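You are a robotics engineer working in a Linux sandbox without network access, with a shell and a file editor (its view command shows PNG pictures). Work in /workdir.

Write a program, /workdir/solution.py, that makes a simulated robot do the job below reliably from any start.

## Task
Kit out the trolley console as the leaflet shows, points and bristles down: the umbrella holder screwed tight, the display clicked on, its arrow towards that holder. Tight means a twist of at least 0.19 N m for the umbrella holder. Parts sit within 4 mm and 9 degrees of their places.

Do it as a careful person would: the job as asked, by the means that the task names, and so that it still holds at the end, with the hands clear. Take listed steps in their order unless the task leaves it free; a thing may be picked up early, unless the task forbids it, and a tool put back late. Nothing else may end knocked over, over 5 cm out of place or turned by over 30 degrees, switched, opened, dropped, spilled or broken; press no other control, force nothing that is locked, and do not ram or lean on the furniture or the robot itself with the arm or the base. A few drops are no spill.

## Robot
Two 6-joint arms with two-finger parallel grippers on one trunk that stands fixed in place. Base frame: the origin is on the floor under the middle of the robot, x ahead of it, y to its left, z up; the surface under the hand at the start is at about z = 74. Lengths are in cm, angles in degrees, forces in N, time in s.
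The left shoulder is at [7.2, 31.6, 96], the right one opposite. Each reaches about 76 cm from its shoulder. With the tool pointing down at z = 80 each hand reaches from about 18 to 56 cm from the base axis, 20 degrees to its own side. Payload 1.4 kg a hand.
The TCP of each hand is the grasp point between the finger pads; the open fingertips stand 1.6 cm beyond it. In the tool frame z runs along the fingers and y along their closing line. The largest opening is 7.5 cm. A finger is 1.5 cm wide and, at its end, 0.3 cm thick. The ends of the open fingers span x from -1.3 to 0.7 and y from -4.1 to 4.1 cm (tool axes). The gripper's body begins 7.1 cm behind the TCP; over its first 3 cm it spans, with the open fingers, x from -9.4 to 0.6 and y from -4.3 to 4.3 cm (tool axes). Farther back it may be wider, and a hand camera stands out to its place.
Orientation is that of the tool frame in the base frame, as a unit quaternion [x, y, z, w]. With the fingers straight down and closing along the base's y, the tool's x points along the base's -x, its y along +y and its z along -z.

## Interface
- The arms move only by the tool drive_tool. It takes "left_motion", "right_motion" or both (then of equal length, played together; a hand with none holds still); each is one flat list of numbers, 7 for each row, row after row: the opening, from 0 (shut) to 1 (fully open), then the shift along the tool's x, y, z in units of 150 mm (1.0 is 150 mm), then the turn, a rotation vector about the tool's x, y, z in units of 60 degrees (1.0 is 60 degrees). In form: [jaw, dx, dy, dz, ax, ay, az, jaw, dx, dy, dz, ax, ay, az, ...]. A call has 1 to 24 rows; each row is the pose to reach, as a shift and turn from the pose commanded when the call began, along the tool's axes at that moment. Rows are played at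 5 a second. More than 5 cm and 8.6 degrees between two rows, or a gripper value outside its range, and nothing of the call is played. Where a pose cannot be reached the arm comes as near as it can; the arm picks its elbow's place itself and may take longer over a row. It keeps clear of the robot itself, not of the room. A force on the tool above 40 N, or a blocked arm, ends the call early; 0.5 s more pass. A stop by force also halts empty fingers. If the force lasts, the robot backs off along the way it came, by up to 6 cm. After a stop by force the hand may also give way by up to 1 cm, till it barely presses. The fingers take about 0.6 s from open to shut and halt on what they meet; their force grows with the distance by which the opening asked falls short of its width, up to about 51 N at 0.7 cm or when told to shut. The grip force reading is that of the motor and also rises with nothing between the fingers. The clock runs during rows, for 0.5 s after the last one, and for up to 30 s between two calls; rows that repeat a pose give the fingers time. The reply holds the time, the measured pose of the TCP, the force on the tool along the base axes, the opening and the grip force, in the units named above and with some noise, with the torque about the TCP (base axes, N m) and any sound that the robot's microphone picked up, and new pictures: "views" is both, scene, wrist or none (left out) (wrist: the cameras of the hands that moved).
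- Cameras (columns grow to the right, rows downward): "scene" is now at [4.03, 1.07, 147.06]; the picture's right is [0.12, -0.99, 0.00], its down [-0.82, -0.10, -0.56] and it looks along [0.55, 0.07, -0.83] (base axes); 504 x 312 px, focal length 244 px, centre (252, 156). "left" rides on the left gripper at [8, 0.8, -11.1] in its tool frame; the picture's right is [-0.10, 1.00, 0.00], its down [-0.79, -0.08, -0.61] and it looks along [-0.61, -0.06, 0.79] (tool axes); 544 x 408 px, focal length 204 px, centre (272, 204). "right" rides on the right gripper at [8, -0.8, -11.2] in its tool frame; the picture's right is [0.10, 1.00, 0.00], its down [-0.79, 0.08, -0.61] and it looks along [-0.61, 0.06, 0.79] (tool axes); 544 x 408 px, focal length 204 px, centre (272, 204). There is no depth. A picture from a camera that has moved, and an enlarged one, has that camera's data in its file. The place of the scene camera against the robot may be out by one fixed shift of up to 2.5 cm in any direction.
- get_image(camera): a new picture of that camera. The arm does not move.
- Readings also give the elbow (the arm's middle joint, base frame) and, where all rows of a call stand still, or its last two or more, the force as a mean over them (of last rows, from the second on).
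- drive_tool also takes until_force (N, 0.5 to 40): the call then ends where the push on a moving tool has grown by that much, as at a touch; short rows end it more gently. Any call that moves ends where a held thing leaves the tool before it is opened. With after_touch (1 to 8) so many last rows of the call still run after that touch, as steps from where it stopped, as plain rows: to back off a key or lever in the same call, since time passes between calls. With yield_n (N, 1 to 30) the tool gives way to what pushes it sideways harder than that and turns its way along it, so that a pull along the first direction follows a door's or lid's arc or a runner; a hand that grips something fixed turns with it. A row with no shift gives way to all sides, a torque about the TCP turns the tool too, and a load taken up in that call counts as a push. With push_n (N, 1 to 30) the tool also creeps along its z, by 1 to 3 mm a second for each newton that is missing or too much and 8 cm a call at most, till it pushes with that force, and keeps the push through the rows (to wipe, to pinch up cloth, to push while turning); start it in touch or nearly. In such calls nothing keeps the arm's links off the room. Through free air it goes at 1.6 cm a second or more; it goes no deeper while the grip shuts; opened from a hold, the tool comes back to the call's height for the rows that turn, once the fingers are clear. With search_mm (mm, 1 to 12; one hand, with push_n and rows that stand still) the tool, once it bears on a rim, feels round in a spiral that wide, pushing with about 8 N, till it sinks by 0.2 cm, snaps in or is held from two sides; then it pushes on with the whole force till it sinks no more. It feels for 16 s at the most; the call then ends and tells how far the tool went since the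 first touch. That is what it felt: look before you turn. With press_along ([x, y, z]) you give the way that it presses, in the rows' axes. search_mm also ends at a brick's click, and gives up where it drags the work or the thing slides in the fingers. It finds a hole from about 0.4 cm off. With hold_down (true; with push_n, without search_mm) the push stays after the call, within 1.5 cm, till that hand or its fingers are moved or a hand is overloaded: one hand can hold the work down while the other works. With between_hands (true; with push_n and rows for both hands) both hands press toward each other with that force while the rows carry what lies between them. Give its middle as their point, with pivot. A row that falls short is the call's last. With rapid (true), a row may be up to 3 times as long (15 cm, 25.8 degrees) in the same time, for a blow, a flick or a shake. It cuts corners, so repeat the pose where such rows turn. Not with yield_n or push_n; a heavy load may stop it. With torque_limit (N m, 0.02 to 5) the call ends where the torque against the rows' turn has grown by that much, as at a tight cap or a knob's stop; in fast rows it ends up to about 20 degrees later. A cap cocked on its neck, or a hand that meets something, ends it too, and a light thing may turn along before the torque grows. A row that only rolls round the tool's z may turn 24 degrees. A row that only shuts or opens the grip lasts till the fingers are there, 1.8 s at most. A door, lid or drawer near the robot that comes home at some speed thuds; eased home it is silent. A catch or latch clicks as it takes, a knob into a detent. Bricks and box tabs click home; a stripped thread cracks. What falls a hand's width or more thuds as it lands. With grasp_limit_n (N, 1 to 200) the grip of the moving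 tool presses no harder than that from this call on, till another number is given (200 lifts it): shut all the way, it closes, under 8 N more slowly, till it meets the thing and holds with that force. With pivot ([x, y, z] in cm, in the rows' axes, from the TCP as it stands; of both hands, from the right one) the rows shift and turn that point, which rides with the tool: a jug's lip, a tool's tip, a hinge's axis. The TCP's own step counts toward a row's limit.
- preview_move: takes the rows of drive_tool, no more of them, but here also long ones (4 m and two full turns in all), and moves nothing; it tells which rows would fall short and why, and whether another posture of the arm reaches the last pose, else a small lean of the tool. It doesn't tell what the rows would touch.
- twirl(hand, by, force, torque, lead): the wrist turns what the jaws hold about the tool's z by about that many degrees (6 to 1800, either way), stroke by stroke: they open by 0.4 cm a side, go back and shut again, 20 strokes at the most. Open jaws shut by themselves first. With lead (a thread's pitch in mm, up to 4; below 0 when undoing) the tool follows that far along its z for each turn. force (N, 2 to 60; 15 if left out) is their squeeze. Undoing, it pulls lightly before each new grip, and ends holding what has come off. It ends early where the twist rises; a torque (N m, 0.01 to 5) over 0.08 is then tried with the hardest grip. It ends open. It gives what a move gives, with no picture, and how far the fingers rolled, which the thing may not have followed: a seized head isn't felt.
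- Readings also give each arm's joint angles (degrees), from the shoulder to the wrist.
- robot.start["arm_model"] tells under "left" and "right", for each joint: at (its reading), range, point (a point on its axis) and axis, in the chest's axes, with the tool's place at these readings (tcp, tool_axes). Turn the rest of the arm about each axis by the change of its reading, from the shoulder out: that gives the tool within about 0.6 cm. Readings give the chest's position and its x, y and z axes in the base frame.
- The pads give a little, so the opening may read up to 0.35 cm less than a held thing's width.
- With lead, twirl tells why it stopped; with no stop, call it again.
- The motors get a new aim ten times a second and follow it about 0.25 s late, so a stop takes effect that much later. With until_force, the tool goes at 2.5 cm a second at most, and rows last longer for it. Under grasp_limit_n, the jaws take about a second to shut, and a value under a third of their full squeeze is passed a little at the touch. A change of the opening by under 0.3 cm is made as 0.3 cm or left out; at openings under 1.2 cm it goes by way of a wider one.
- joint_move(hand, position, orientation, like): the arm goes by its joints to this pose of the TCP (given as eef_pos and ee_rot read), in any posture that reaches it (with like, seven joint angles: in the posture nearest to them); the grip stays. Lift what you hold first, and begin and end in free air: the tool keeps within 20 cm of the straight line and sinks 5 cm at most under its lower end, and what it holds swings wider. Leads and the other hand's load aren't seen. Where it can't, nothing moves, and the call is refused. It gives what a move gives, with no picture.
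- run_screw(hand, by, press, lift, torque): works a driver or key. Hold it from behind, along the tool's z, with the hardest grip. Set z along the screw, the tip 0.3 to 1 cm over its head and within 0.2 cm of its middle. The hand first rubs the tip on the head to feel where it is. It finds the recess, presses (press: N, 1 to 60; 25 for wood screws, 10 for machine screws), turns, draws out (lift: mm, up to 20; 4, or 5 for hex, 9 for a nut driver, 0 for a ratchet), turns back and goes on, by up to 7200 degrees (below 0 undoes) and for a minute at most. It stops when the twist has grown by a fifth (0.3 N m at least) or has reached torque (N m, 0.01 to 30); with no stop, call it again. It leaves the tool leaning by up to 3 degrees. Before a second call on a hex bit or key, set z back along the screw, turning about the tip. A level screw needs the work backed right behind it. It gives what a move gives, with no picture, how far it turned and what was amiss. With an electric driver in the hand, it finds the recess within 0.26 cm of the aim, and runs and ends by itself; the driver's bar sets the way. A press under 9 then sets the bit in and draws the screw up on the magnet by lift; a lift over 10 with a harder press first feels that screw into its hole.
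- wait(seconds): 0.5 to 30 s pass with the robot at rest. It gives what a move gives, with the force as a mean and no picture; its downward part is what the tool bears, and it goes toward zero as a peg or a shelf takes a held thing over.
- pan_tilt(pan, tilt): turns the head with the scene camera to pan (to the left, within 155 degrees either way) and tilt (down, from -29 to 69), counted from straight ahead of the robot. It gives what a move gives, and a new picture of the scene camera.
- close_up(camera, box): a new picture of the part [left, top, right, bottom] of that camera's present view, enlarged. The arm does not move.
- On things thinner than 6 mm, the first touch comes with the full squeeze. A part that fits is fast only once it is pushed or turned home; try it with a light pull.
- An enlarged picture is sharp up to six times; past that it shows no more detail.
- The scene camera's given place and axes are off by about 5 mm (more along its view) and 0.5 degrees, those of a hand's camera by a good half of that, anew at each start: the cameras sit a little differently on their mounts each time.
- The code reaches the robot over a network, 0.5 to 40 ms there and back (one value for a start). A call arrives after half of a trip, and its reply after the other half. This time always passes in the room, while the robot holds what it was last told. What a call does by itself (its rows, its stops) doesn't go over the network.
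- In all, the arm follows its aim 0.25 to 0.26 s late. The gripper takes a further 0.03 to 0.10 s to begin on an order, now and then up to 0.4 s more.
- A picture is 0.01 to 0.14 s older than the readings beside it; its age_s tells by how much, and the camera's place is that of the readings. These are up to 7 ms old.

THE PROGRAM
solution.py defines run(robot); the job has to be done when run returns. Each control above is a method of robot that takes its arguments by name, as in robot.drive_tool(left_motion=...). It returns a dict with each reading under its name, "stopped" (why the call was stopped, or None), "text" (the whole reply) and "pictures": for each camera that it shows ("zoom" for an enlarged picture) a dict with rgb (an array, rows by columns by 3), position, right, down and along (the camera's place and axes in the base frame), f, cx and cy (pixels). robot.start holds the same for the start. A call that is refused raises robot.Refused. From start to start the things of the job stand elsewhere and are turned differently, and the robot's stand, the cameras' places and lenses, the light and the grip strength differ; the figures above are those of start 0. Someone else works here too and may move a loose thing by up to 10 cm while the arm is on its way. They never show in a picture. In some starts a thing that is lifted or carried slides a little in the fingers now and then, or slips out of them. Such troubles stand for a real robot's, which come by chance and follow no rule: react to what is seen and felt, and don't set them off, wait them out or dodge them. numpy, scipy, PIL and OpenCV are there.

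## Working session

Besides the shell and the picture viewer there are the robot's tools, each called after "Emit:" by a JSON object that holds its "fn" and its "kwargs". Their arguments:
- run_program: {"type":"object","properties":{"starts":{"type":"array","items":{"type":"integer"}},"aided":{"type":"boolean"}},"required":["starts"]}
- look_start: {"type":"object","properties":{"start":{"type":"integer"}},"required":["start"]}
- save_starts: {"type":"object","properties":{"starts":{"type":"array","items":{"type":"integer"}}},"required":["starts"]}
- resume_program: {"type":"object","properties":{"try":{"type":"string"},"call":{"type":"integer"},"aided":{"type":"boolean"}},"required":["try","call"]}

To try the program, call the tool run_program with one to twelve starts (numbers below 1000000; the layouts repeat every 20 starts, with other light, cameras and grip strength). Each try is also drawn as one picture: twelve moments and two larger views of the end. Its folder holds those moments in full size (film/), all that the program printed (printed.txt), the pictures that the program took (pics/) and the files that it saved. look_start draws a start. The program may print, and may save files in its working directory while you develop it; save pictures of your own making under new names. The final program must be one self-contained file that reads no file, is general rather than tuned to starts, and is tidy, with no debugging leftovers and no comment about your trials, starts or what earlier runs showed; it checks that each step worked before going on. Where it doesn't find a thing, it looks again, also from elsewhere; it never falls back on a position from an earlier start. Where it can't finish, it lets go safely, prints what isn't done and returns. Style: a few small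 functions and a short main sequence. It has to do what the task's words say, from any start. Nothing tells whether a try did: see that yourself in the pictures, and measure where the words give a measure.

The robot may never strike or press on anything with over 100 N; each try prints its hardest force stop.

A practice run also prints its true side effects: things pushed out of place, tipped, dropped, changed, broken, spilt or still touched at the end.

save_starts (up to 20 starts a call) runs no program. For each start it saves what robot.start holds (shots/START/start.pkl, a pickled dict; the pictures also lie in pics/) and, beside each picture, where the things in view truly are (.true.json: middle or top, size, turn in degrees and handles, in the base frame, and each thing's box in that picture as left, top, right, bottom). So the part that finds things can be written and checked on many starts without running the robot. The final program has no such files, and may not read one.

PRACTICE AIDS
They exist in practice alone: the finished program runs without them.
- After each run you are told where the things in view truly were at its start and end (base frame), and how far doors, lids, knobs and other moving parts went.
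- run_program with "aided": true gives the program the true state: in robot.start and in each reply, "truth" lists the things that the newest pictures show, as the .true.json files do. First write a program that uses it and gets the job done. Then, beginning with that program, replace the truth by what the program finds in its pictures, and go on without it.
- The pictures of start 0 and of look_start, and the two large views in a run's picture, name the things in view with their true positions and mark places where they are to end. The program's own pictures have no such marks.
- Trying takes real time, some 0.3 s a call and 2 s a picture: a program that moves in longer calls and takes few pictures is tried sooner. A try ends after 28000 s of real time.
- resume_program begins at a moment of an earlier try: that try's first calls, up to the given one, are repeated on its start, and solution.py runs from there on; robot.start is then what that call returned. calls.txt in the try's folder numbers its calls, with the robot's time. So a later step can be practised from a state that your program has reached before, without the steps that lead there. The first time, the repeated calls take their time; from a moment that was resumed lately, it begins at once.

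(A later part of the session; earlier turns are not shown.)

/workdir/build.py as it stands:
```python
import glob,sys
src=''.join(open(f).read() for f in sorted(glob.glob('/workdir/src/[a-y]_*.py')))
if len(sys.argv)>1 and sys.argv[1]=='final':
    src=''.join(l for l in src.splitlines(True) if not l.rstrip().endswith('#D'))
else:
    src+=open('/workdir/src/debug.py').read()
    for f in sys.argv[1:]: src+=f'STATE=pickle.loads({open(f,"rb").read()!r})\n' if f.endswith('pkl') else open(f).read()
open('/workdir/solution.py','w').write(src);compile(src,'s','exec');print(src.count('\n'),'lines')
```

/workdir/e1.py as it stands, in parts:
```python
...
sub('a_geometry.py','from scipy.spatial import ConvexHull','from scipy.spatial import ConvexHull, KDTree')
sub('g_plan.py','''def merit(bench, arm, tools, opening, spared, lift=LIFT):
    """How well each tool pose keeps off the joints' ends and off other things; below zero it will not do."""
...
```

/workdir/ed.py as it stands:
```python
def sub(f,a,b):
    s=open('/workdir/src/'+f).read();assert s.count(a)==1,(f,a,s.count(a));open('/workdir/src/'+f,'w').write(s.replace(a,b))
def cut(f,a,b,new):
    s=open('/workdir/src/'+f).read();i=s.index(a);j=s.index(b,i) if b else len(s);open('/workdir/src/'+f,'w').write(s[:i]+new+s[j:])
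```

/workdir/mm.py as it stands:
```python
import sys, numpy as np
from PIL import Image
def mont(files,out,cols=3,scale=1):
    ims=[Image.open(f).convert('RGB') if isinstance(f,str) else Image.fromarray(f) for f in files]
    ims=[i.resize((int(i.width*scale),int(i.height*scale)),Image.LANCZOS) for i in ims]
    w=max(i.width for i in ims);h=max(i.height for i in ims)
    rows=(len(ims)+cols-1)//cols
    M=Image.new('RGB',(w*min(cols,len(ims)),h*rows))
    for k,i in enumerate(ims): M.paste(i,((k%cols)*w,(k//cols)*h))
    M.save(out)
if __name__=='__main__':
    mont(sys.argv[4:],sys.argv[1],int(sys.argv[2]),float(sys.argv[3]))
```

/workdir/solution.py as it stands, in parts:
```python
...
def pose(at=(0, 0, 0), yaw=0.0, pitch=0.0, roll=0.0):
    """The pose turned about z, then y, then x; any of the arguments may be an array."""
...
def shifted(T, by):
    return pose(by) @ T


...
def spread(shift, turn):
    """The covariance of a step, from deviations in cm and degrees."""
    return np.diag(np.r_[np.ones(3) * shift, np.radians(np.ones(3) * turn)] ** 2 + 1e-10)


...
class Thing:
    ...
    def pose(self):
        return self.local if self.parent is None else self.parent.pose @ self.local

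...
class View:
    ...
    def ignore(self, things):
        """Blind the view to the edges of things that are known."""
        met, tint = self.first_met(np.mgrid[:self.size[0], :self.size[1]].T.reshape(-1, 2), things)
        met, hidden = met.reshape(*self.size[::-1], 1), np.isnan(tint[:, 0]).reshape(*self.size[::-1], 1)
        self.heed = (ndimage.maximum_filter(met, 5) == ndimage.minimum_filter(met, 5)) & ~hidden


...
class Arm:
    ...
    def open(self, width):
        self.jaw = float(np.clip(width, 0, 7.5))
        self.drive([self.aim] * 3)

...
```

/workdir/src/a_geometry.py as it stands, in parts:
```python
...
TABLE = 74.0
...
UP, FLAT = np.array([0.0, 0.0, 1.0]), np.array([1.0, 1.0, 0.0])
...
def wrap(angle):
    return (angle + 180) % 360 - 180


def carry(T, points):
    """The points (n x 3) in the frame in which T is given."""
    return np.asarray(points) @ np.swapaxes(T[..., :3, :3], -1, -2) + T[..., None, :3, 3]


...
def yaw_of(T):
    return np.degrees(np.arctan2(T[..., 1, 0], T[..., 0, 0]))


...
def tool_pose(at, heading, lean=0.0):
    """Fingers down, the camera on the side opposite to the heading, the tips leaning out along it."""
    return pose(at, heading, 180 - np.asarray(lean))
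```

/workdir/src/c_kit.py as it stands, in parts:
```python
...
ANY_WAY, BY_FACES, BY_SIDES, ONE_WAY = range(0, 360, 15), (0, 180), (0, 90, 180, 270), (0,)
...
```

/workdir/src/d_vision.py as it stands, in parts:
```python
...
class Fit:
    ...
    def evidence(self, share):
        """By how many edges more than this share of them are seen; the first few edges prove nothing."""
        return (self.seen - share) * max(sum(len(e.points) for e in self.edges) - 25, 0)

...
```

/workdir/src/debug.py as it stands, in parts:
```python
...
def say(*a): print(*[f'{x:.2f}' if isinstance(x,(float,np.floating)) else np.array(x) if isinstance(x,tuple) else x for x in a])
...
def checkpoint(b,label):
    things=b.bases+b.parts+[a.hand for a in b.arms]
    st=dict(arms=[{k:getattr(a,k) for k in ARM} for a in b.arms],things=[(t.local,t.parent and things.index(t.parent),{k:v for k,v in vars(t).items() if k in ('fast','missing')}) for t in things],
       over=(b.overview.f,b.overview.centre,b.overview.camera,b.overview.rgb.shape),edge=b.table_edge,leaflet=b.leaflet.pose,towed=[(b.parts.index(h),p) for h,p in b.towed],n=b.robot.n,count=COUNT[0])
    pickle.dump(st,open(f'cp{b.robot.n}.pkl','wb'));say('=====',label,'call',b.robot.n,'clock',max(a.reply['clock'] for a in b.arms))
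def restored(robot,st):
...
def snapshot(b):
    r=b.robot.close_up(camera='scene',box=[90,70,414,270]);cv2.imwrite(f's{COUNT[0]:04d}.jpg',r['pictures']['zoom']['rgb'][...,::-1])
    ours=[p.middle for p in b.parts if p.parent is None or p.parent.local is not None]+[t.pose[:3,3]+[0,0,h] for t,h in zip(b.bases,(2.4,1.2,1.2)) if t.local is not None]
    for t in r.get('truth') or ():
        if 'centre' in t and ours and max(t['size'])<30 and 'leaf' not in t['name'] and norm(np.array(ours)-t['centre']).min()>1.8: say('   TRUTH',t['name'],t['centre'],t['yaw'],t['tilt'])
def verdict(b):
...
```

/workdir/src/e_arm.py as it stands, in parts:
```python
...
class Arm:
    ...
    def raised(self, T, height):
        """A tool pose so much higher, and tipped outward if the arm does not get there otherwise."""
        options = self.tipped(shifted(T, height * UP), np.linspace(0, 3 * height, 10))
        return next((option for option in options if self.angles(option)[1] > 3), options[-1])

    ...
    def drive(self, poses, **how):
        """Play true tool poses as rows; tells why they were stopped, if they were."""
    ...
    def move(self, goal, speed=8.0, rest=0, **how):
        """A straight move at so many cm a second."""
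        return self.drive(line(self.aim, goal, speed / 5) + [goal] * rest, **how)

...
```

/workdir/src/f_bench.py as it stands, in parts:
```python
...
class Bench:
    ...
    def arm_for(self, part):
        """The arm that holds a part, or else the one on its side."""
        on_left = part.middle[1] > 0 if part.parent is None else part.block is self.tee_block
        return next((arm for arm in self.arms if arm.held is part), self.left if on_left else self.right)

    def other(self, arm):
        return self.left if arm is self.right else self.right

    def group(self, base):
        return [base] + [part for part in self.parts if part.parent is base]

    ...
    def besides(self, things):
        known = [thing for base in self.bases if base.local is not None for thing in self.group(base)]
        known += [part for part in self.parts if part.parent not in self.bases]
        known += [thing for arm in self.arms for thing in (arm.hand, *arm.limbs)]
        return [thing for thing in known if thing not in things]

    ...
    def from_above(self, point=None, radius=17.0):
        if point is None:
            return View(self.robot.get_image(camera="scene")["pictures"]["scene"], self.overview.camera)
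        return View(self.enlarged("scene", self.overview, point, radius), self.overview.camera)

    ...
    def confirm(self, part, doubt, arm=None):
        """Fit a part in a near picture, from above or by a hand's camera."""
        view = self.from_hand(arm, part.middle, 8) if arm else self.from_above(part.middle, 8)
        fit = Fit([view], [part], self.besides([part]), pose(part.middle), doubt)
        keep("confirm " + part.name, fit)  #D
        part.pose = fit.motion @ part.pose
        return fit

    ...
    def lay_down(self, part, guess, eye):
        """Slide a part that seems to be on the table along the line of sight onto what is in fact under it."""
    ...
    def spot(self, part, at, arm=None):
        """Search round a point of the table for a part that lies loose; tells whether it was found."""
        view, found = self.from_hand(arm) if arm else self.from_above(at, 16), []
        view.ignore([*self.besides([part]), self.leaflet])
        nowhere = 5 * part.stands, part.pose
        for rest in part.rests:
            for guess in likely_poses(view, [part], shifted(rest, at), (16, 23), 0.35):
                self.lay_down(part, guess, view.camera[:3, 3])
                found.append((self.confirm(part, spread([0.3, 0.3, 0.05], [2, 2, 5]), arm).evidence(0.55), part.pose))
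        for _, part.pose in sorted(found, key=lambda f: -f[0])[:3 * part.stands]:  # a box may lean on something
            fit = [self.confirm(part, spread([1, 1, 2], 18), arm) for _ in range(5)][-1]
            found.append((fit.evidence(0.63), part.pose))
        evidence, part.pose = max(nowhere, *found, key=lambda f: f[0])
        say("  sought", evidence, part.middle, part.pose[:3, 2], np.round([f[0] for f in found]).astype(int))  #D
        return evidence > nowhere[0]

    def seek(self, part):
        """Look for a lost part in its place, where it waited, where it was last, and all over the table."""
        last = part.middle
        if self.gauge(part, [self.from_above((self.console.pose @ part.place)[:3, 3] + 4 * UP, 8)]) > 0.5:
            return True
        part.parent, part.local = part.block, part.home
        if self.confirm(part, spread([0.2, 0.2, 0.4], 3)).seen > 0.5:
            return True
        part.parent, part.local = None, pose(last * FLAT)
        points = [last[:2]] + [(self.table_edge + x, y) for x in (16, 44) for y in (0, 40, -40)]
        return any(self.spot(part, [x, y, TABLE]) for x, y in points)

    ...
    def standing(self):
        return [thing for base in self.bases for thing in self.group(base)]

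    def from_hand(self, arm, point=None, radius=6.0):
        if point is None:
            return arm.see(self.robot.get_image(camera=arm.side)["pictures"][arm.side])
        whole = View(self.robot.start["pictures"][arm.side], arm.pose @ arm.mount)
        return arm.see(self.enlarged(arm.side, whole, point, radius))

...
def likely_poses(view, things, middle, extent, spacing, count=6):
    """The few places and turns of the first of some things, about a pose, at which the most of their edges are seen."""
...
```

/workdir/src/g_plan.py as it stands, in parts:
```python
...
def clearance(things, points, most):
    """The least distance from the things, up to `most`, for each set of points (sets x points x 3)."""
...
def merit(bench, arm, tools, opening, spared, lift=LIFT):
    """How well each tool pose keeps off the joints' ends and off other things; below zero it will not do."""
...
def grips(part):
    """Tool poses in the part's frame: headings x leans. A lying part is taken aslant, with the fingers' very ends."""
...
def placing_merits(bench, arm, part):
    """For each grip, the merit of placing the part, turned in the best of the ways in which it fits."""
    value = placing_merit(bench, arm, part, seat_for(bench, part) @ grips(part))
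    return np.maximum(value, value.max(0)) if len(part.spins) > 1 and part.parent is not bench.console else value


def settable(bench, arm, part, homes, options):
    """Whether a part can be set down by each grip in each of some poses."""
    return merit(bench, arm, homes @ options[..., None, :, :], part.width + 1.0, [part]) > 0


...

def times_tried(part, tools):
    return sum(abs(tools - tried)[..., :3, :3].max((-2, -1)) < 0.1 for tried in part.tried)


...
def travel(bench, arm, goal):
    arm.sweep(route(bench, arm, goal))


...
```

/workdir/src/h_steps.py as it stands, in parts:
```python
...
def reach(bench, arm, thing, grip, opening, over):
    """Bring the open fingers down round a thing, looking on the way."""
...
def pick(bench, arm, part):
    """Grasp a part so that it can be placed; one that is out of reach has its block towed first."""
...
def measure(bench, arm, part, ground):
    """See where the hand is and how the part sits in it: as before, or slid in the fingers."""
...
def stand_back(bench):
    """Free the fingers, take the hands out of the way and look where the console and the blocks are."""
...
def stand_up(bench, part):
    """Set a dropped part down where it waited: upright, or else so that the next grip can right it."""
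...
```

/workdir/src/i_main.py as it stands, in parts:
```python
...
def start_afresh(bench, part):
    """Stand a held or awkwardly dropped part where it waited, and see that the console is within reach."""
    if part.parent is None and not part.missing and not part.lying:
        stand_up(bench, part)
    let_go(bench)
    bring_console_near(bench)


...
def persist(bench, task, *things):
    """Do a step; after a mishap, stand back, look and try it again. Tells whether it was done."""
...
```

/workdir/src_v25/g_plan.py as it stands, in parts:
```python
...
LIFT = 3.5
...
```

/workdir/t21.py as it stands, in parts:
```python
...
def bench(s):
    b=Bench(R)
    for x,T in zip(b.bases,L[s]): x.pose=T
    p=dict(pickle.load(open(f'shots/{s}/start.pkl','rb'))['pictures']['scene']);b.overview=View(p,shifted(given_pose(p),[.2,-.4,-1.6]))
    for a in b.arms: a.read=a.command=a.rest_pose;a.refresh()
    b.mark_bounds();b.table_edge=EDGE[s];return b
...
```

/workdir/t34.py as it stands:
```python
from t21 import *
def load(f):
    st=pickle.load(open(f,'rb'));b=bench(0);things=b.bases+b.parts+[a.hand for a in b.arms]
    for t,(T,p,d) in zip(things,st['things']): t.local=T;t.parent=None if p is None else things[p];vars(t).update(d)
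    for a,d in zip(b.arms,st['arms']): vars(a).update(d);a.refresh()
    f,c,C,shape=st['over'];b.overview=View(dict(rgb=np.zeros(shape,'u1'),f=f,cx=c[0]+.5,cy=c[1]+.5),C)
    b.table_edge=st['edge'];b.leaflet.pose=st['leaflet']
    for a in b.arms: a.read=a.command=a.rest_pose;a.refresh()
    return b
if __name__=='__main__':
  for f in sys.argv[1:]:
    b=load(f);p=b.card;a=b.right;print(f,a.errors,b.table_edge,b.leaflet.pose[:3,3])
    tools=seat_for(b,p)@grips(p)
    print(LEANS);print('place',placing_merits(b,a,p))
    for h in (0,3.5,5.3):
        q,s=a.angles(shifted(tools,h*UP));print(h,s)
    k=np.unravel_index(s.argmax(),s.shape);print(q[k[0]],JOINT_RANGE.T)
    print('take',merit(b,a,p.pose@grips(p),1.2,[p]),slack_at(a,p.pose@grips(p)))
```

View /tmp/a.jpg

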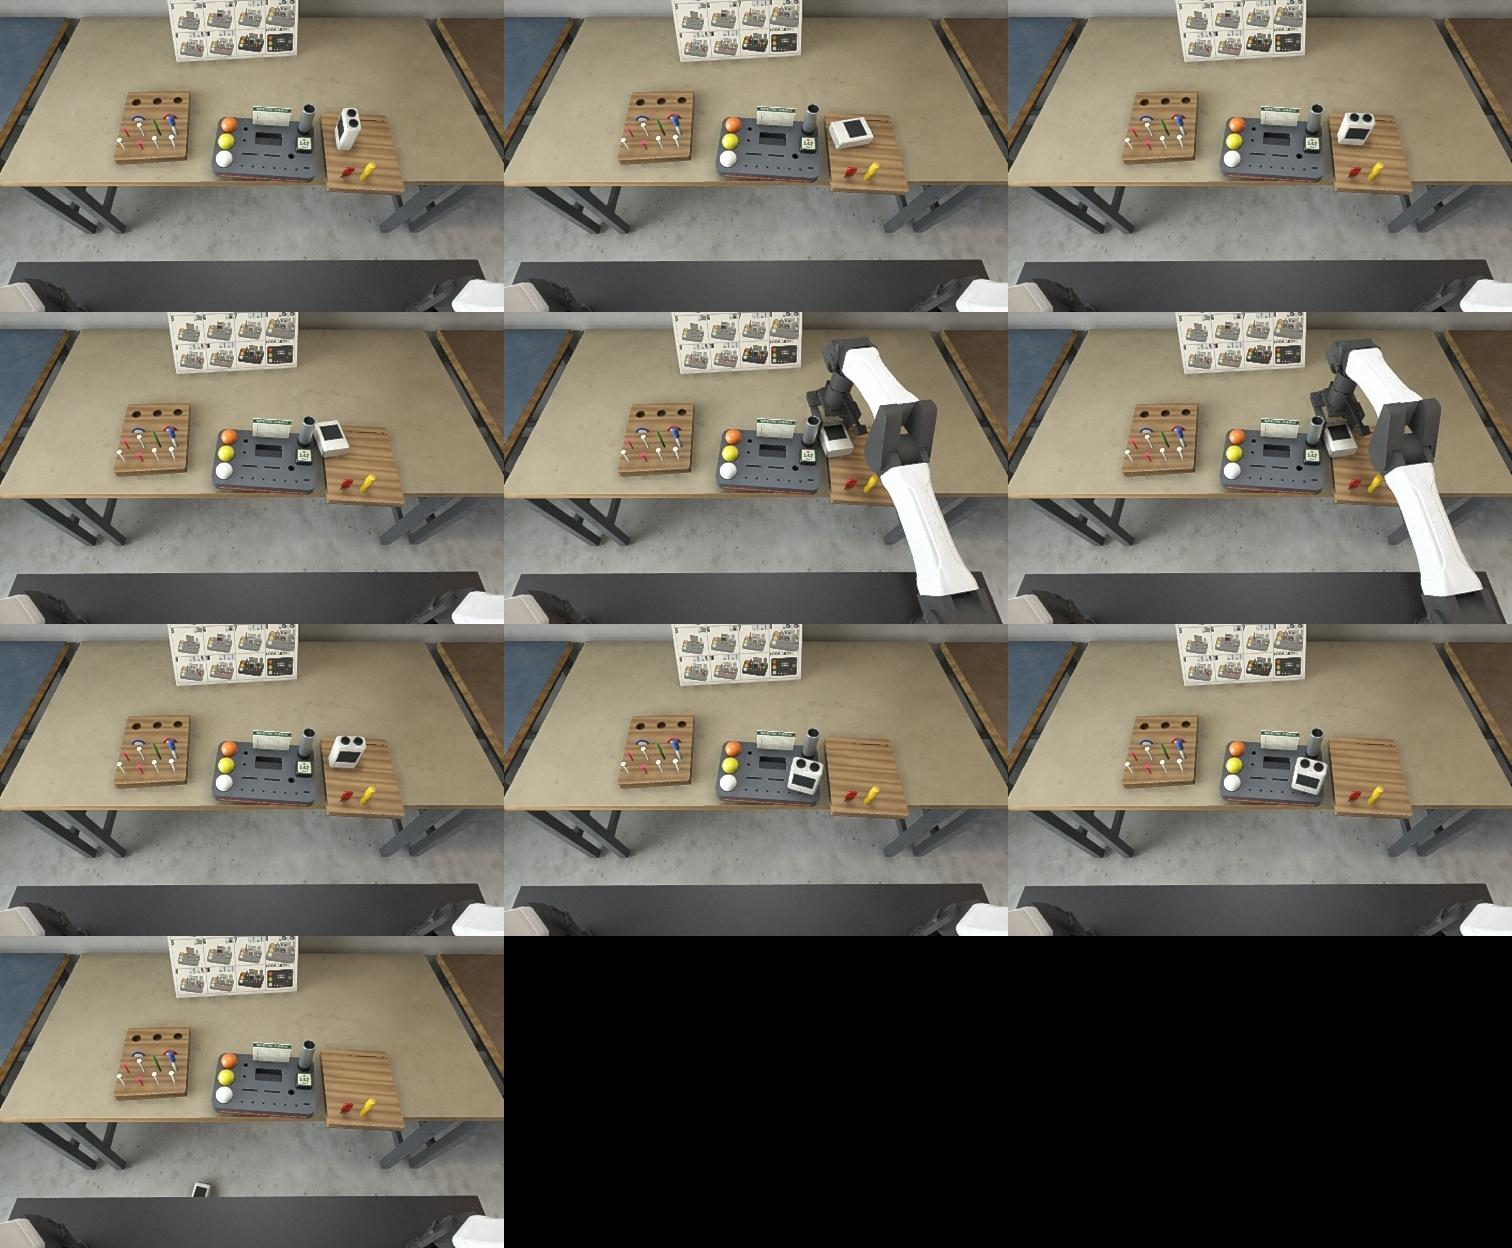

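```bash
cd /workdir && cat > /tmp/e.py <<'E'
from ed import *
cut('f_bench.py',"        view, found = self.from_hand(arm) if arm","    def seek",'''        view, nowhere, level = self.from_hand(arm) if arm else self.from_above(at, 16), (5 * part.stands, part.pose), []
        view.ignore([*self.besides([part]), self.leaflet])
        for rest in part.rests:
            for guess in likely_poses(view, [part], shifted(rest, at), (16, 23), 0.35):
                self.lay_down(part, guess, view.camera[:3, 3])
                level.append((self.confirm(part, spread([0.3, 0.3, 0.05], [2, 2, 5]), arm), part.pose))
        found = [(fit.evidence(0.55), T) for fit, T in level]
        for _, part.pose in sorted(level, key=lambda f: -f[0].evidence(0.2))[:4 * part.stands]:  # a box may lie tilted
            fit = [self.confirm(part, spread([1, 1, 2], 18), arm) for _ in range(5)][-1]
            found.append((fit.evidence(0.63), part.pose))
        evidence, part.pose = max([nowhere, *found], key=lambda f: f[0])
        say("  sought", evidence, part.middle, part.pose[:3, 2], np.round([f[0] for f in found]).astype(int))  #D
        return evidence > nowhere[0]

''')
E
PYTHONPATH=. python3 /tmp/e.py; python3 build.py final; awk 'length>120{print FILENAME": "FNR": "length}' solution.py; grep -nE "say\(|keep\(|#D|snapshot|checkpoint|traceback|open\(\"" solution.py; python3 -m pyflakes solution.py 2>&1 | head; python3 - <<'E'
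import ast,re,builtins
s=open('solution.py').read();t=ast.parse(s)
names=[n.name for n in ast.walk(t) if isinstance(n,(ast.FunctionDef,ast.ClassDef))]+[x.id for n in t.body if isinstance(n,ast.Assign) for tt in n.targets for x in ast.walk(tt) if isinstance(x,ast.Name)]
print('unused',[n for n in set(names) if len(re.findall(r'\b'+n+r'\b',s))<2])
attrs={n.attr for n in ast.walk(t) if isinstance(n,ast.Attribute) and isinstance(n.ctx,ast.Store)}
print('unread attrs',[a for a in attrs if not any(isinstance(n,ast.Attribute) and n.attr==a and isinstance(n.ctx,ast.Load) for n in ast.walk(t))])
import symtable
g={};exec(s,g)
def walk(st):
    for sym in st.get_symbols():
        if sym.is_global() and sym.is_referenced() and sym.get_name() not in g and not hasattr(builtins,sym.get_name()): print('undefined',st.get_name(),sym.get_name())
        if st.get_type()=='function' and sym.is_local() and sym.is_assigned() and not sym.is_referenced() and sym.get_name()!='_' and not any(sym.get_name() in c.get_identifiers() for c in st.get_children()): print('unused local',st.get_name(),sym.get_name())
    for c in st.get_children(): walk(c)
walk(symtable.symtable(s,'s','exec'))
E
diff final_v44.py solution.py | grep -c '^[<>]'; diff final_v44.py solution.py | head -330
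```

```text
1716 lines
python3.13: No module named pyflakes
unused []
unread attrs []
undefined top k
undefined top y
undefined top at
undefined top heading
undefined top width
undefined top turn
undefined top lean
unused local turned a
unused local console_solids flat
unused local gripper_solids cuts
unused local gripper_solids s
unused local edges_at moved
unused local settle motion
unused local expect q
unused local towing_path arm
unused local longest_stroke able
222
333a334
> FALLS = [(90, 0), (-90, 0), (0, 90), (0, -90), (180, 0)]  # pitch and roll of a box that has fallen over
344d344
<         self.rests = [pose()] * (at[2] > 1) + [pose(width / 2 * UP, pitch=90)] * (headings is ANY_WAY and height > 4)
346a347,354
>         self.thickness, self.stands, self.vain_searches = min(width, self.length), at[2] == BLOCK_TOP, 0
>         falls = FALLS[:1] * (height > 4) if headings is ANY_WAY else FALLS[:4 + (height < 4)] * self.stands
>         self.rests = [self.resting(*turn) for turn in [(0, 0)] * (at[2] > 1) + falls]
> 
>     def resting(self, pitch, roll):
>         """The pose in which the part, so turned, rests on the ground with its middle over the origin."""
>         T = pose(pitch=pitch, roll=roll) @ pose(-self.length / 2 * UP)
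>         return shifted(T, -min(carry(T, solid.points)[:, 2].min() for solid in self.solids) * UP)
360c368
<         return spread(0.4 * FLAT, 3 * UP) if self.home[2, 3] == BLOCK_TOP else spread(0.06 * FLAT, 2.5)
---
>         return spread(0.4 * FLAT, 3 * UP) if self.stands else spread(0.06 * FLAT, 2.5)
544a553,556
>     def evidence(self, share):
>         """By how many edges more than this share of them are seen; the first few edges prove nothing."""
>         return (self.seen - share) * max(sum(len(e.points) for e in self.edges) - 25, 0)
> 
830,832c842,845
<     def confirm(self, part, doubt):
<         """Fit a part in a near picture from above; tells how well it is seen."""
<         fit = Fit([self.from_above(part.middle, 8)], [part], self.besides([part]), pose(part.middle), doubt)
---
>     def confirm(self, part, doubt, arm=None):
>         """Fit a part in a near picture, from above or by a hand's camera."""
>         view = self.from_hand(arm, part.middle, 8) if arm else self.from_above(part.middle, 8)
>         fit = Fit([view], [part], self.besides([part]), pose(part.middle), doubt)
834c847
<         return fit.seen
---
>         return fit
847c860
<     def lay_down(self, part, guess):
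---
>     def lay_down(self, part, guess, eye):
851c864
<             ray = part.middle - self.overview.camera[:3, 3]
---
>             ray = part.middle - eye
855a869,883
>     def spot(self, part, at, arm=None):
>         """Search round a point of the table for a part that lies loose; tells whether it was found."""
>         view, nowhere, level = self.from_hand(arm) if arm else self.from_above(at, 16), (5 * part.stands, part.pose), []
>         view.ignore([*self.besides([part]), self.leaflet])
>         for rest in part.rests:
>             for guess in likely_poses(view, [part], shifted(rest, at), (16, 23), 0.35):
>                 self.lay_down(part, guess, view.camera[:3, 3])
>                 level.append((self.confirm(part, spread([0.3, 0.3, 0.05], [2, 2, 5]), arm), part.pose))
>         found = [(fit.evidence(0.55), T) for fit, T in level]
>         for _, part.pose in sorted(level, key=lambda f: -f[0].evidence(0.2))[:4 * part.stands]:  # a box may lie tilted
>             fit = [self.confirm(part, spread([1, 1, 2], 18), arm) for _ in range(5)][-1]
>             found.append((fit.evidence(0.63), part.pose))
>         evidence, part.pose = max([nowhere, *found], key=lambda f: f[0])
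>         return evidence > nowhere[0]
> 
857,858c885,886
<         """Find a lost part: in its place, where it waited, near where it was last, or anywhere on the table."""
<         last, part.missing = part.middle, False
---
>         """Look for a lost part in its place, where it waited, where it was last, and all over the table."""
>         last = part.middle
860c888
<             return
---
>             return True
862,876c890,894
<         if self.confirm(part, spread([0.2, 0.2, 0.4], 3)) > 0.5:
<             return
<         part.parent = None
<         for x, y in [last[:2]] + [(self.table_edge + x, y) for x in (16, 44) for y in (0, 40, -40)]:
<             view, found = self.from_above([x, y, TABLE], 16), []
<             view.ignore([*self.besides([part]), self.leaflet])
<             for rest in part.rests:
<                 for guess in likely_poses(view, [part], shifted(rest, [x, y, TABLE]), (16, 23), 0.35):
<                     self.lay_down(part, guess)
<                     found.append((self.confirm(part, spread([0.3, 0.3, 0.05], [2, 2, 5])), part.pose))
<             seen, part.pose = max(found, key=lambda f: f[0])
<             if seen > 0.55:
<                 return
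<         part.pose = pose(last * FLAT)
<         raise Missing(part)
---
>         if self.confirm(part, spread([0.2, 0.2, 0.4], 3)).seen > 0.5:
>             return True
>         part.parent, part.local = None, pose(last * FLAT)
>         points = [last[:2]] + [(self.table_edge + x, y) for x in (16, 44) for y in (0, 40, -40)]
>         return any(self.spot(part, [x, y, TABLE]) for x, y in points)
921a940,943
>         if fit.seen < 0.65 and self.card in things:  # the card may lean the other way in its slot by now
>             firm = [thing for thing in things if thing is not self.card]
>             second = Fit([view], firm, self.besides(firm + arm.limbs), arm.pose, doubt)
>             fit = second if second.seen > fit.seen + 0.1 else fit
950c972
< SLANTS = np.array([50, 58, 66, 74, -50, -58, -66])
---
> SLANTS = np.r_[50:180:8, -50:-180:-8]
981c1003
<     points = carry(tools[able], gripper_points(opening, 0.5))
---
>     points = carry(tools[able], gripper_points(min(opening, 7.5), 0.5))
999,1000c1021,1025
<     leans, pad = (SLANTS, pose([0, 0, 1.95 - part.width / 2])) if part.lying else (LEANS, PAD)
<     return tool_pose(part.height * UP, np.array(part.headings)[:, None], leans) @ inv(pad)
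---
>     headings, half = np.array(part.headings)[:, None], part.thickness / 2
>     if not part.lying:
>         return tool_pose(part.height * UP, headings, LEANS) @ inv(PAD)
>     options = tool_pose(min(part.height, part.length - half) * UP, headings, SLANTS) @ pose(min(half - 1.95, -0.6) * UP)
>     return options[:, carry(inv(options[0]), part.points)[..., 2].min(-1) > -5.5]
1031,1036c1056,1072
< def homing_merits(bench, arm, part, options):
<     """Poses in which a part may stand where it waited, and their merits for each grip: the less turned, the better."""
<     yaws = np.arange(-90, 91, 15)
<     homes = part.block.pose @ part.home @ pose(yaw=yaws)
<     able = merit(bench, arm, homes @ options[..., None, :, :], part.width + 1.0, [part]) > 0
<     return homes, np.where(able, 100 - abs(yaws), -1)
---
> def settable(bench, arm, part, homes, options):
>     """Whether a part can be set down by each grip in each of some poses."""
>     return merit(bench, arm, homes @ options[..., None, :, :], part.width + 1.0, [part]) > 0
> 
> 
> def homing_merits(bench, arm, part):
>     """Poses in which a part may rest where it waited, their merits, and the grips' merits for getting it there.
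> 
>     Upright and unturned is best; any other pose is the better, the fewer new grips it needs to get so.
>     """
>     turns = np.concatenate([pose(yaw=ANY_WAY) @ rest for rest in part.rests])
>     homes, value = part.block.pose @ part.home @ turns, np.where(turns[:, 2, 2] > 0.9, 200 - abs(yaw_of(turns)) / 4, -1)
>     able = settable(bench, arm, part, homes, grips(part))
>     for _ in range(3):
>         by_grip = np.where(able, value, -1).max(-1)
>         value = np.maximum(value, np.where(able, by_grip[..., None] - 50, -1).max((0, 1)))
>     return homes, value, by_grip
1310a1347
>     across = thing.pose[:3, :3] @ (grip[:3, 1] * FLAT) * (thing.parent is None)  # a loose thing may lie tilted
1312c1349
<         goal = arm.raised(thing.pose @ grip, height)
---
>         goal = shifted(arm.raised(thing.pose @ grip, height), -height * across[2] * across)
1392a1430
>     part.missing = part.parent is None  # a grasp that fails may have shifted a loose part
1398c1436
<     arm.held, part.taken_from = part, part.pose
---
>     arm.held, part.taken_from, part.missing = part, part.pose, False
1531,1558c1569
< def put(bench, part):
<     if part.missing:
<         bench.seek(part)
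<     if part.parent is not bench.console or not (part.seated or part is bench.holder):
<         insert(bench, part)
<     if part is bench.holder and not part.seated:
<         screw(bench)
<     if not part.seated:
<         raise Trouble(f"the {part.name} does not sit right")
< 
< 
< # ---------------------------------------------------------------- the job
< 
< MISHAPS = Trouble, ValueError, IndexError, cv2.error  # the last three come of pictures that show nothing to fit
< 
< 
< def look_round(bench):
<     """Take the arms out of the picture and find the console and the blocks; tells whether they were found."""
<     for pan, tilt in (0, 56), (0, 48), (15, 60), (-15, 60):
<         try:
<             for arm in bench.arms:
<                 swing(arm, arm.rest_pose)
<             bench.survey(pan, tilt)
<             return True
<         except (*MISHAPS, bench.robot.Refused) as trouble:
<             print("Trouble:", trouble)
<     return False
< 
---
> # ---------------------------------------------------------------- after a mishap
1582a1594,1595
>             arm.open(arm.opening + 1.0)
>             arm.move(arm.raised(arm.aim, 2.5), speed=4)
1585a1599,1666
> def look_behind(bench, part):
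>     """Search with a hand's camera behind and beside the console, where the scene camera's view is blocked."""
>     arm, x = bench.arm_for(part), bench.console.pose[0, 3] + 7
>     outward = 1 if arm is bench.left else -1
>     travel(bench, arm, arm.raised(tool_pose([x, 22 * outward, TABLE + 15], -80 * outward, 35), 10))
>     bench.look(arm)
>     return bench.spot(part, [x, 15 * outward, TABLE], arm)
> 
> 
> def find_again(bench, part):
>     if part.vain_searches > 2 or not (bench.seek(part) or look_behind(bench, part)):
>         part.vain_searches += 1
>         raise Missing(part)
>     part.missing = False
> 
> 
> def stand_up(bench, part):
>     """Set a dropped part down where it waited: upright, or else so that the next grip can right it."""
>     arm = bench.arm_for(part)
>     rest(bench, bench.other(arm))
>     homes, value, by_grip = homing_merits(bench, arm, part)
>     grip = choose_grip(bench, arm, part, by_grip)
>     home = homes[np.where(settable(bench, arm, part, homes, grip), value, -1).argmax()]
>     grasp(bench, arm, part, grip)
>     part.taken_from = home
>     arm.move(arm.raised(arm.aim, LIFT), speed=4)
>     rest(bench, arm)
>     measure(bench, arm, part, bench.group(part.block))
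>     let_go(bench)
>     part.missing = bench.confirm(part, part.play).seen < 0.5
> 
> 
> # ---------------------------------------------------------------- the job
> 
> MISHAPS = Trouble, ValueError, IndexError, cv2.error  # the last three come of pictures that show nothing to fit
> 
> 
> def look_round(bench):
>     """Take the arms out of the picture and find the console and the blocks; tells whether they were found."""
>     for pan, tilt in (0, 56), (0, 48), (15, 60), (-15, 60):
>         try:
>             for arm in bench.arms:
>                 swing(arm, arm.rest_pose)
>             bench.survey(pan, tilt)
>             return True
>         except (*MISHAPS, bench.robot.Refused) as trouble:
>             print("Trouble:", trouble)
>     return False
> 
> 
> def put(bench, part):
>     """Bring a part into its place from wherever it is."""
>     for _ in range(4):
>         if part.missing:
>             find_again(bench, part)
>         if part is bench.finder and all(arm.held is not part for arm in bench.arms):
>             flat = abs(part.pose[2, 1]) > 0.7  # on its face, it can only be gripped by its narrow sides
>             part.width, part.headings = (7.2, (90, 270)) if flat else (part.thickness, BY_FACES)
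>         if part.lying and part.stands:
>             stand_up(bench, part)
>     if part.parent is not bench.console or not (part.seated or part is bench.holder):
>         insert(bench, part)
>     if part is bench.holder and not part.seated:
>         screw(bench)
>     if not part.seated:
>         raise Trouble(f"the {part.name} does not sit right")
> 
> 
1589,1594c1670
<         arm = bench.arm_for(part)
<         grip = choose_grip(bench, arm, part, homing_merits(bench, arm, part, grips(part))[1].max(-1))
<         homes, value = homing_merits(bench, arm, part, grip)
<         grasp(bench, arm, part, grip)
<         part.taken_from = homes[value.argmax()]
<         arm.move(arm.raised(arm.aim, LIFT), speed=4)
---
>         stand_up(bench, part)
1604c1680
<         part.missing, part.local = bench.confirm(part, spread(0.2, 4)) < 0.3, before
---
>         part.missing, part.local = bench.confirm(part, spread(0.2, 4)).seen < 0.3, before
```

```bash
cd /workdir && cp solution.py final_v57.py; cp -r src src_v57; cat src/exp10.py; ls runs/053_start180/cp*
```

```text
def fixed_path(h,pull):
    block,lever=h.block,h.home[:3,3]*FLAT;pull=np.array([*pull,0.]);yaw=yaw_of(block.pose);P=[]
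    for t in np.linspace(0,1,16):
        P.append(pose(carry(block.pose,[lever])[0]+pull*[t**3,t*(2-t),0],yaw)@pose(-lever))
        yaw=yaw+np.degrees(np.cross(P[-1][:3,:3]@lever,pull*[3*t*t,2-2*t,0]/15)[2]/TRAIL)
    return np.array(P)
def forced(b,h,pull):
    P=fixed_path(h,pull);say('PLAN',P[0][:2,3],yaw_of(P[0]),P[-1][:2,3],yaw_of(P[-1]),np.min(table_room(b,h.block,P),1));tow(b,h,P);b.towed.append((h,P))
plain=choose_grip
def choose_grip(b,arm,part,placing):
    g=plain(b,arm,part,placing)
    return inv(part.pose)@arm.tipped(part.pose@g,8) if 'chip' in part.name or part is b.card else g
@guarded
def run(robot):
    b=restored(robot,STATE)
    for part in [p for p in b.parts[1:11] if not p.seated]:
        checkpoint(b,part.name)
        if part.name=='display': persist(b,forced,b.cleaner,(6,-2))
        if part.name=='white ball': persist(b,forced,b.pen,(-6,4))
        if part is b.card: persist(b,forced,b.cleaner,(-7.8-table_room(b,b.gear_block,b.gear_block.pose[None])[1][0],-2))
        persist(b,put,part)
        if part is not b.card: persist(b,tow_back)
    stand_back(b);verdict(b)
runs/053_start180/cp153.pkl
runs/053_start180/cp184.pkl
runs/053_start180/cp221.pkl
runs/053_start180/cp249.pkl
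runs/053_start180/cp279.pkl
runs/053_start180/cp344.pkl
runs/053_start180/cp409.pkl
runs/053_start180/cp441.pkl
runs/053_start180/cp472.pkl
runs/053_start180/cp50.pkl
runs/053_start180/cp503.pkl
runs/053_start180/cp531.pkl
runs/053_start180/cp566.pkl
runs/053_start180/cp598.pkl
runs/053_start180/cp645.pkl
runs/053_start180/cp689.pkl
runs/053_start180/cp720.pkl
runs/053_start180/cp752.pkl
runs/053_start180/cp782.pkl
```

```bash
cd /workdir && cat > src/exp13.py <<'E'
def drop(b,part,at):
    arm=b.arm_for(part);rest(b,b.other(arm));pick(b,arm,part);arm.move(arm.raised(arm.aim,LIFT),speed=4)
    travel(b,arm,tool_pose([*at,TABLE+part.height+2.0],-20 if arm is b.left else 20,25))
    say('DROP at',part.pose[:3,3],part.pose[2,2]);arm.jaw=7.5;arm.drive([arm.aim]*5);arm.move(shifted(arm.aim,4*UP));arm.open(0)
    stand_back(b);snapshot(b);checkpoint(b,'fallen')
@guarded
def run(robot):
    b=restored(robot,STATE)
    for k,at in (7,(54,16)),(8,(55,14)),(13,(53,18)),(15,(54,15)):
        part=b.parts[k];drop(b,part,at)
        for _ in range(2):
            if not part.seated and not persist(b,put,part): persist(b,start_afresh,part)
        say('PUT',part.name,part.seated)
    stand_back(b);snapshot(b);verdict(b)
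E
python3 build.py runs/053_start180/cp409.pkl src/exp13.py
```

```text
1832 lines
```

Emit:
{"fn": "resume_program", "kwargs": {"try": "053_start180", "call": 409, "aided": true}}

```text
start 180: the program ran to its end; ended at 868 s after 270 calls; force stops 0; side effects: none; picture: runs/057_start180/film.png
truly, at the start (base frame, cm): trolley console middle [54.5, 10.0, 76.4], turned -90.0 degrees; match ball middle [55.8, 34.0, 78.0], turned -166.0 degrees; match ball middle [52.8, 46.1, 78.0], turned -116.0 degrees; match ball middle [54.3, 40.0, 78.0], turned -66.0 degrees; long tee middle [36.4, 42.4, 77.9], turned -76.0 degrees; long tee middle [38.5, 33.9, 77.9], turned -76.0 degrees; long tee middle [39.5, 29.6, 77.9], turned -76.0 degrees; long tee middle [41.8, 39.2, 77.9], turned -76.0 degrees; short tee middle [37.4, 38.2, 77.1], turned -76.0 degrees; short tee middle [40.8, 43.5, 77.1], turned -76.0 degrees; score pencil middle [42.8, 35.0, 78.9], turned -76.0 degrees; marker pen middle [43.9, 30.7, 79.2], turned -76.0 degrees; marker chip middle [48.7, 34.1, 76.4], turned -76.0 degrees; marker chip middle [46.6, 42.9, 76.4], turned -76.0 degrees; pitch fork middle [39.9, -20.0, 78.2], turned -62.0 degrees; groove cleaner middle [42.2, -24.5, 78.9], turned -62.0 degrees
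truly, at the end (base frame, cm): trolley console middle [39.3, 2.8, 76.4], turned -91.0 degrees; match ball middle [34.1, 13.0, 78.1], turned -106.0 degrees; match ball middle [39.6, 13.0, 78.1], turned -56.0 degrees; match ball middle [44.9, 12.9, 78.1], turned -6.0 degrees; long tee middle [38.5, 33.9, 77.9], turned -76.0 degrees; long tee middle [51.1, 14.0, 74.8], turned -31.0 degrees; long tee middle [41.8, 39.2, 77.9], turned -76.0 degrees; short tee middle [53.1, 17.8, 74.4], turned 63.0 degrees; score pencil middle [53.4, 15.3, 74.4], turned -114.0 degrees; marker pen middle [44.5, 8.1, 79.6], turned 111.0 degrees; marker chip middle [48.7, 34.1, 76.4], turned -76.0 degrees; marker chip middle [46.6, 42.9, 76.4], turned -76.0 degrees; pitch fork middle [39.7, -20.4, 78.2], turned -65.0 degrees; groove cleaner middle [42.0, -24.9, 78.9], turned -58.0 degrees; laser finder middle [41.5, 1.7, 79.9], turned -91.0 degrees; score card middle [46.1, 1.2, 80.3], turned -91.0 degrees
```

```bash
cd /workdir && cp final_v57.py solution.py; W=90 ./rc 180 057 | grep -v "merit -1" | uniq | head -70; ./lg 180 057 | grep -E "NOCARD|VERD"; python3 mm.py /tmp/a.jpg 3 1.0 $(ls runs/057_start180/s0*.jpg | tail -9)
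```

```text
marker pen heading 345 lean 8.00 merit 126.66 0 3.50
gripped 1.22 50.90
DROP at [56.44 14.88 75.81] .96
===== fallen call 435 clock 643.00
 sought 32.09 [51.66 16.9 74.66] [-.91 .4 .] [32 16 -1 -12 -2 0]
marker pen heading 180 lean -50.00 merit 117.06 0 3.50
gripped 1.20 50.90
PUT marker pen True
score pencil heading 165 lean 8.00 merit 128.12 0 3.50
gripped .60 51.20
DROP at [57.77 13.12 75.82] .95
===== fallen call 502 clock 722.90
 sought 15.81 [52.4 15.23 74.36] [.95 -.33 -.] [11 16 -5 0 6 1]
Trouble: the score pencil is out of reach
PUT score pencil False
short tee 1 heading 0 lean 8.00 merit 127.91 0 3.50
gripped .95 50.60
DROP at [54.64 17.44 75.54] .96
===== fallen call 566 clock 780.20
 sought 13.82 [53.48 18.02 74.56] [-.87 .49 .] [14 2 -8 0 -5 -9]
Trouble: the short tee 1 is out of reach
PUT short tee 1 False
long tee 1 heading 345 lean 8.00 merit 128.40 0 3.50
gripped .97 50.60
DROP at [56.19 14.2 75.8] .95
===== fallen call 632 clock 840.90
 sought 11.02 [51.92 14.61 74.56] [-.55 -.84 -.] [0 0 11 7 0 -20]
Trouble: the long tee 1 is out of reach
PUT long tee 1 False
real 281.72 cpu 80.82 pics 184
VERDICT ? ? 0 1 1 ? ? 1 ? ? ? ? ? ? ? ? ? ? ?
```

```bash
cd /workdir && cat > t50.py <<'E'
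from t34 import *
import t34,dev
for cp,k,mid,z in (502,8,[52.4,15.23,74.36],[.95,-.33]),(566,13,[53.48,18.02,74.56],[-.87,.49]),(632,15,[51.92,14.61,74.56],[-.55,-.84]):
    b=load(f'runs/057_start180/cp{cp}.pkl');p=b.parts[k];a=b.left;p.parent=None
    for q in b.parts:
        if q is not p and q.parent is None: q.pose=pose()
    y0=np.degrees(np.arctan2(z[1],z[0]));o=[]
    for dy in range(0,360,15):
        p.pose=pose([*mid[:2],74],y0+dy)@p.rests[0]
        take=merit(b,a,p.pose@grips(p),p.width+1,[p])>0;pl=placing_merits(b,a,p)>0
        if dy==0: print(p.name,grips(p).shape,'take',take.sum(0),'place',pl.sum(0))
        o.append(f'{wrap(y0+dy):.0f}:{take.sum()}/{(take&pl).sum()}')
    print(*o)
E
python3 t50.py
```

```text
score pencil (24, 28, 4, 4) take [0 0 0 0 0 0 0 5 3 3 1 1 0 0 0 0 0 0 0 0 0 0 0 0 0 0 0 0] place [24 24 24 24 24  0  0  0  0  0  0  0  0  0 24 24 24  0  0  0  0  0  0  0  0  0  0  0]
-19:13/0 -4:11/0 11:11/0 26:12/1 41:12/3 56:23/6 71:28/13 86:34/13 101:35/18 116:19/8 131:14/3 146:13/5 161:5/0 176:0/0 -169:6/0 -154:2/0 -139:4/0 -124:9/0 -109:15/0 -94:25/2 -79:27/2 -64:12/0 -49:16/0 -34:15/0
short tee 1 (24, 34, 4, 4) take [0 0 0 0 0 0 0 0 0 0 0 0 0 0 0 0 0 1 1 3 3 3 2 0 0 0 0 0 0 0 0 0 0 0] place [24 24 24  0  0  0  0  0  0  0  0  0  0  0  0  0  0  0  0  0  0  0  0  0  0  0  0  0  0  0  0  0  0  0]
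151:13/0 166:13/0 -179:12/0 -164:13/0 -149:12/0 -134:11/0 -119:16/0 -104:26/0 -89:30/1 -74:24/0 -59:11/0 -44:11/0 -29:11/0 -14:12/0 1:10/0 16:9/0 31:9/0 46:11/0 61:20/1 76:28/2 91:29/2 106:29/3 121:14/0 136:13/0
long tee 1 (24, 34, 4, 4) take [0 0 0 0 0 0 0 0 0 0 0 0 0 0 0 0 0 0 0 0 0 0 0 1 1 1 0 0 0 0 0 0 0 0] place [24 24 24 24  0  0  0  0  0  0  0  0  0  0  0  0  0 24  0  0  0  0  0  0  0  0  0  0  0  0  0  0  0  0]
-123:3/0 -108:10/0 -93:20/0 -78:19/1 -63:10/0 -48:11/0 -33:10/0 -18:12/0 -3:8/0 12:7/0 27:9/0 42:8/1 57:15/2 72:20/5 87:27/6 102:26/6 117:13/1 132:10/1 147:4/0 162:0/0 177:0/0 -168:0/0 -153:0/0 -138:0/0
```

View /tmp/a.jpg

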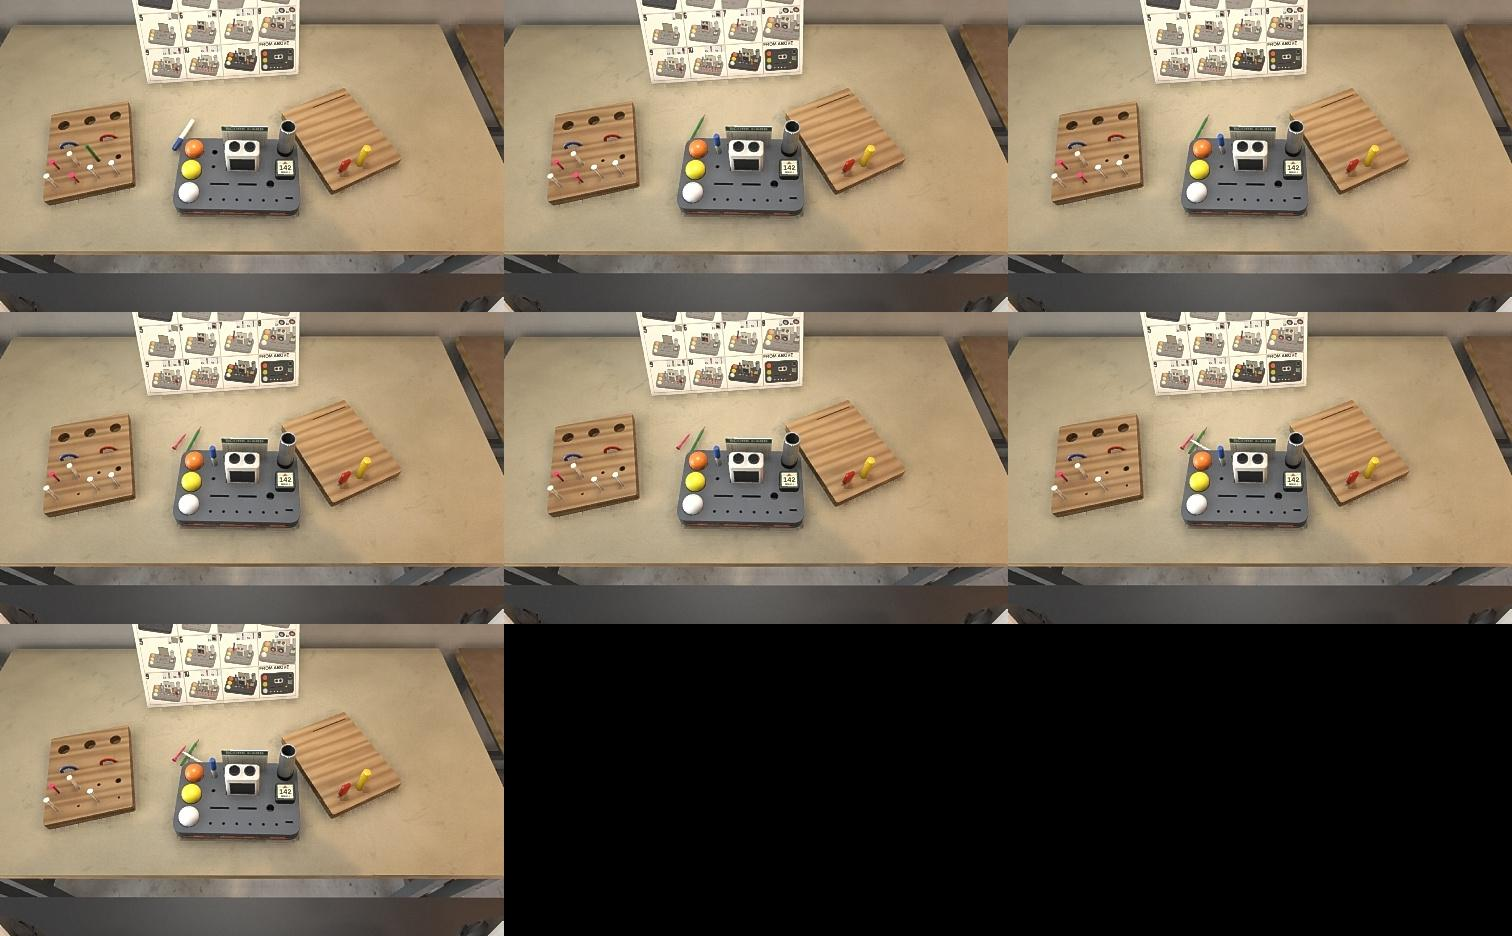

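```bash
cd /workdir && cat > /tmp/e.py <<'E'
from ed import *
cut('g_plan.py',"def homing_merits","def times_tried",'''def resting_places(bench, arm, part):
    """Poses in which a dropped part may be set down, with merits above zero for those from which it can be placed.

    A box or ball goes back to where it waited, at best upright and unturned; a rod is only turned where it lies.
    """
    turns = np.concatenate([pose(yaw=ANY_WAY) @ rest for rest in part.rests])
    if part.stands or not part.lying:
        return part.block.pose @ part.home @ turns, np.where(turns[:, 2, 2] > 0.9, 200 - abs(yaw_of(turns)) / 4, -1)
    homes = shifted(turns, part.middle - part.thickness / 2 * UP)
    homes = homes[clearance(bench.besides([part]), carry(homes, part.points) + UP, 1) > 0.4]
    ways = (settable(bench, arm, part, homes, grips(part))[placing_merits(bench, arm, part) > 0]).sum(0)
    return homes, np.where(ways, 180 + ways, -1)


def homing_merits(bench, arm, part):
    """Resting places, their merits and the grips' merits: the fewer new grips are needed after them, the better."""
    homes, value = resting_places(bench, arm, part)
    able = settable(bench, arm, part, homes, grips(part))
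    for _ in range(3):
        by_grip = np.where(able, value, -1).max(-1)
        value = np.maximum(value, np.where(able, by_grip[..., None] - 50, -1).max((0, 1)))
    return homes, value, by_grip


''')
sub('h_steps.py','''def stand_up(bench, part):
    """Set a dropped part down where it waited: upright, or else so that the next grip can right it."""''','''def set_right(bench, part):
    """Take up a dropped part and set it down so that the next grip serves better."""''')
sub('h_steps.py',"measure(bench, arm, part, bench.group(part.block))","measure(bench, arm, part, bench.standing())")
sub('i_main.py',"""        if part.lying and part.stands:
            stand_up(bench, part)""","""        if part.lying and part.stands:
            set_right(bench, part)""")
sub('i_main.py','''    """Stand a held or awkwardly dropped part where it waited, and see that the console is within reach."""
    if part.parent is None and not part.missing and not part.lying:
        stand_up(bench, part)''','''    """Set a held or awkwardly dropped part down anew, and see that the console is within reach."""
    if part.parent is None and not part.missing:
        set_right(bench, part)''')
sub('exp13.py',"""    for k,at in (7,(54,16)),(8,(55,14)),(13,(53,18)),(15,(54,15)):
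        part=b.parts[k];drop(b,part,at)
        for _ in range(2):""","""    for k,at in (8,None),(13,(53,18)),(15,(54,15)),(16,(43,22)):
        part=b.parts[k]
        if at: drop(b,part,at)
        for _ in range(3):""")
E
PYTHONPATH=. python3 /tmp/e.py; python3 build.py runs/057_start180/cp502.pkl src/exp13.py
```

```text
1843 lines
```

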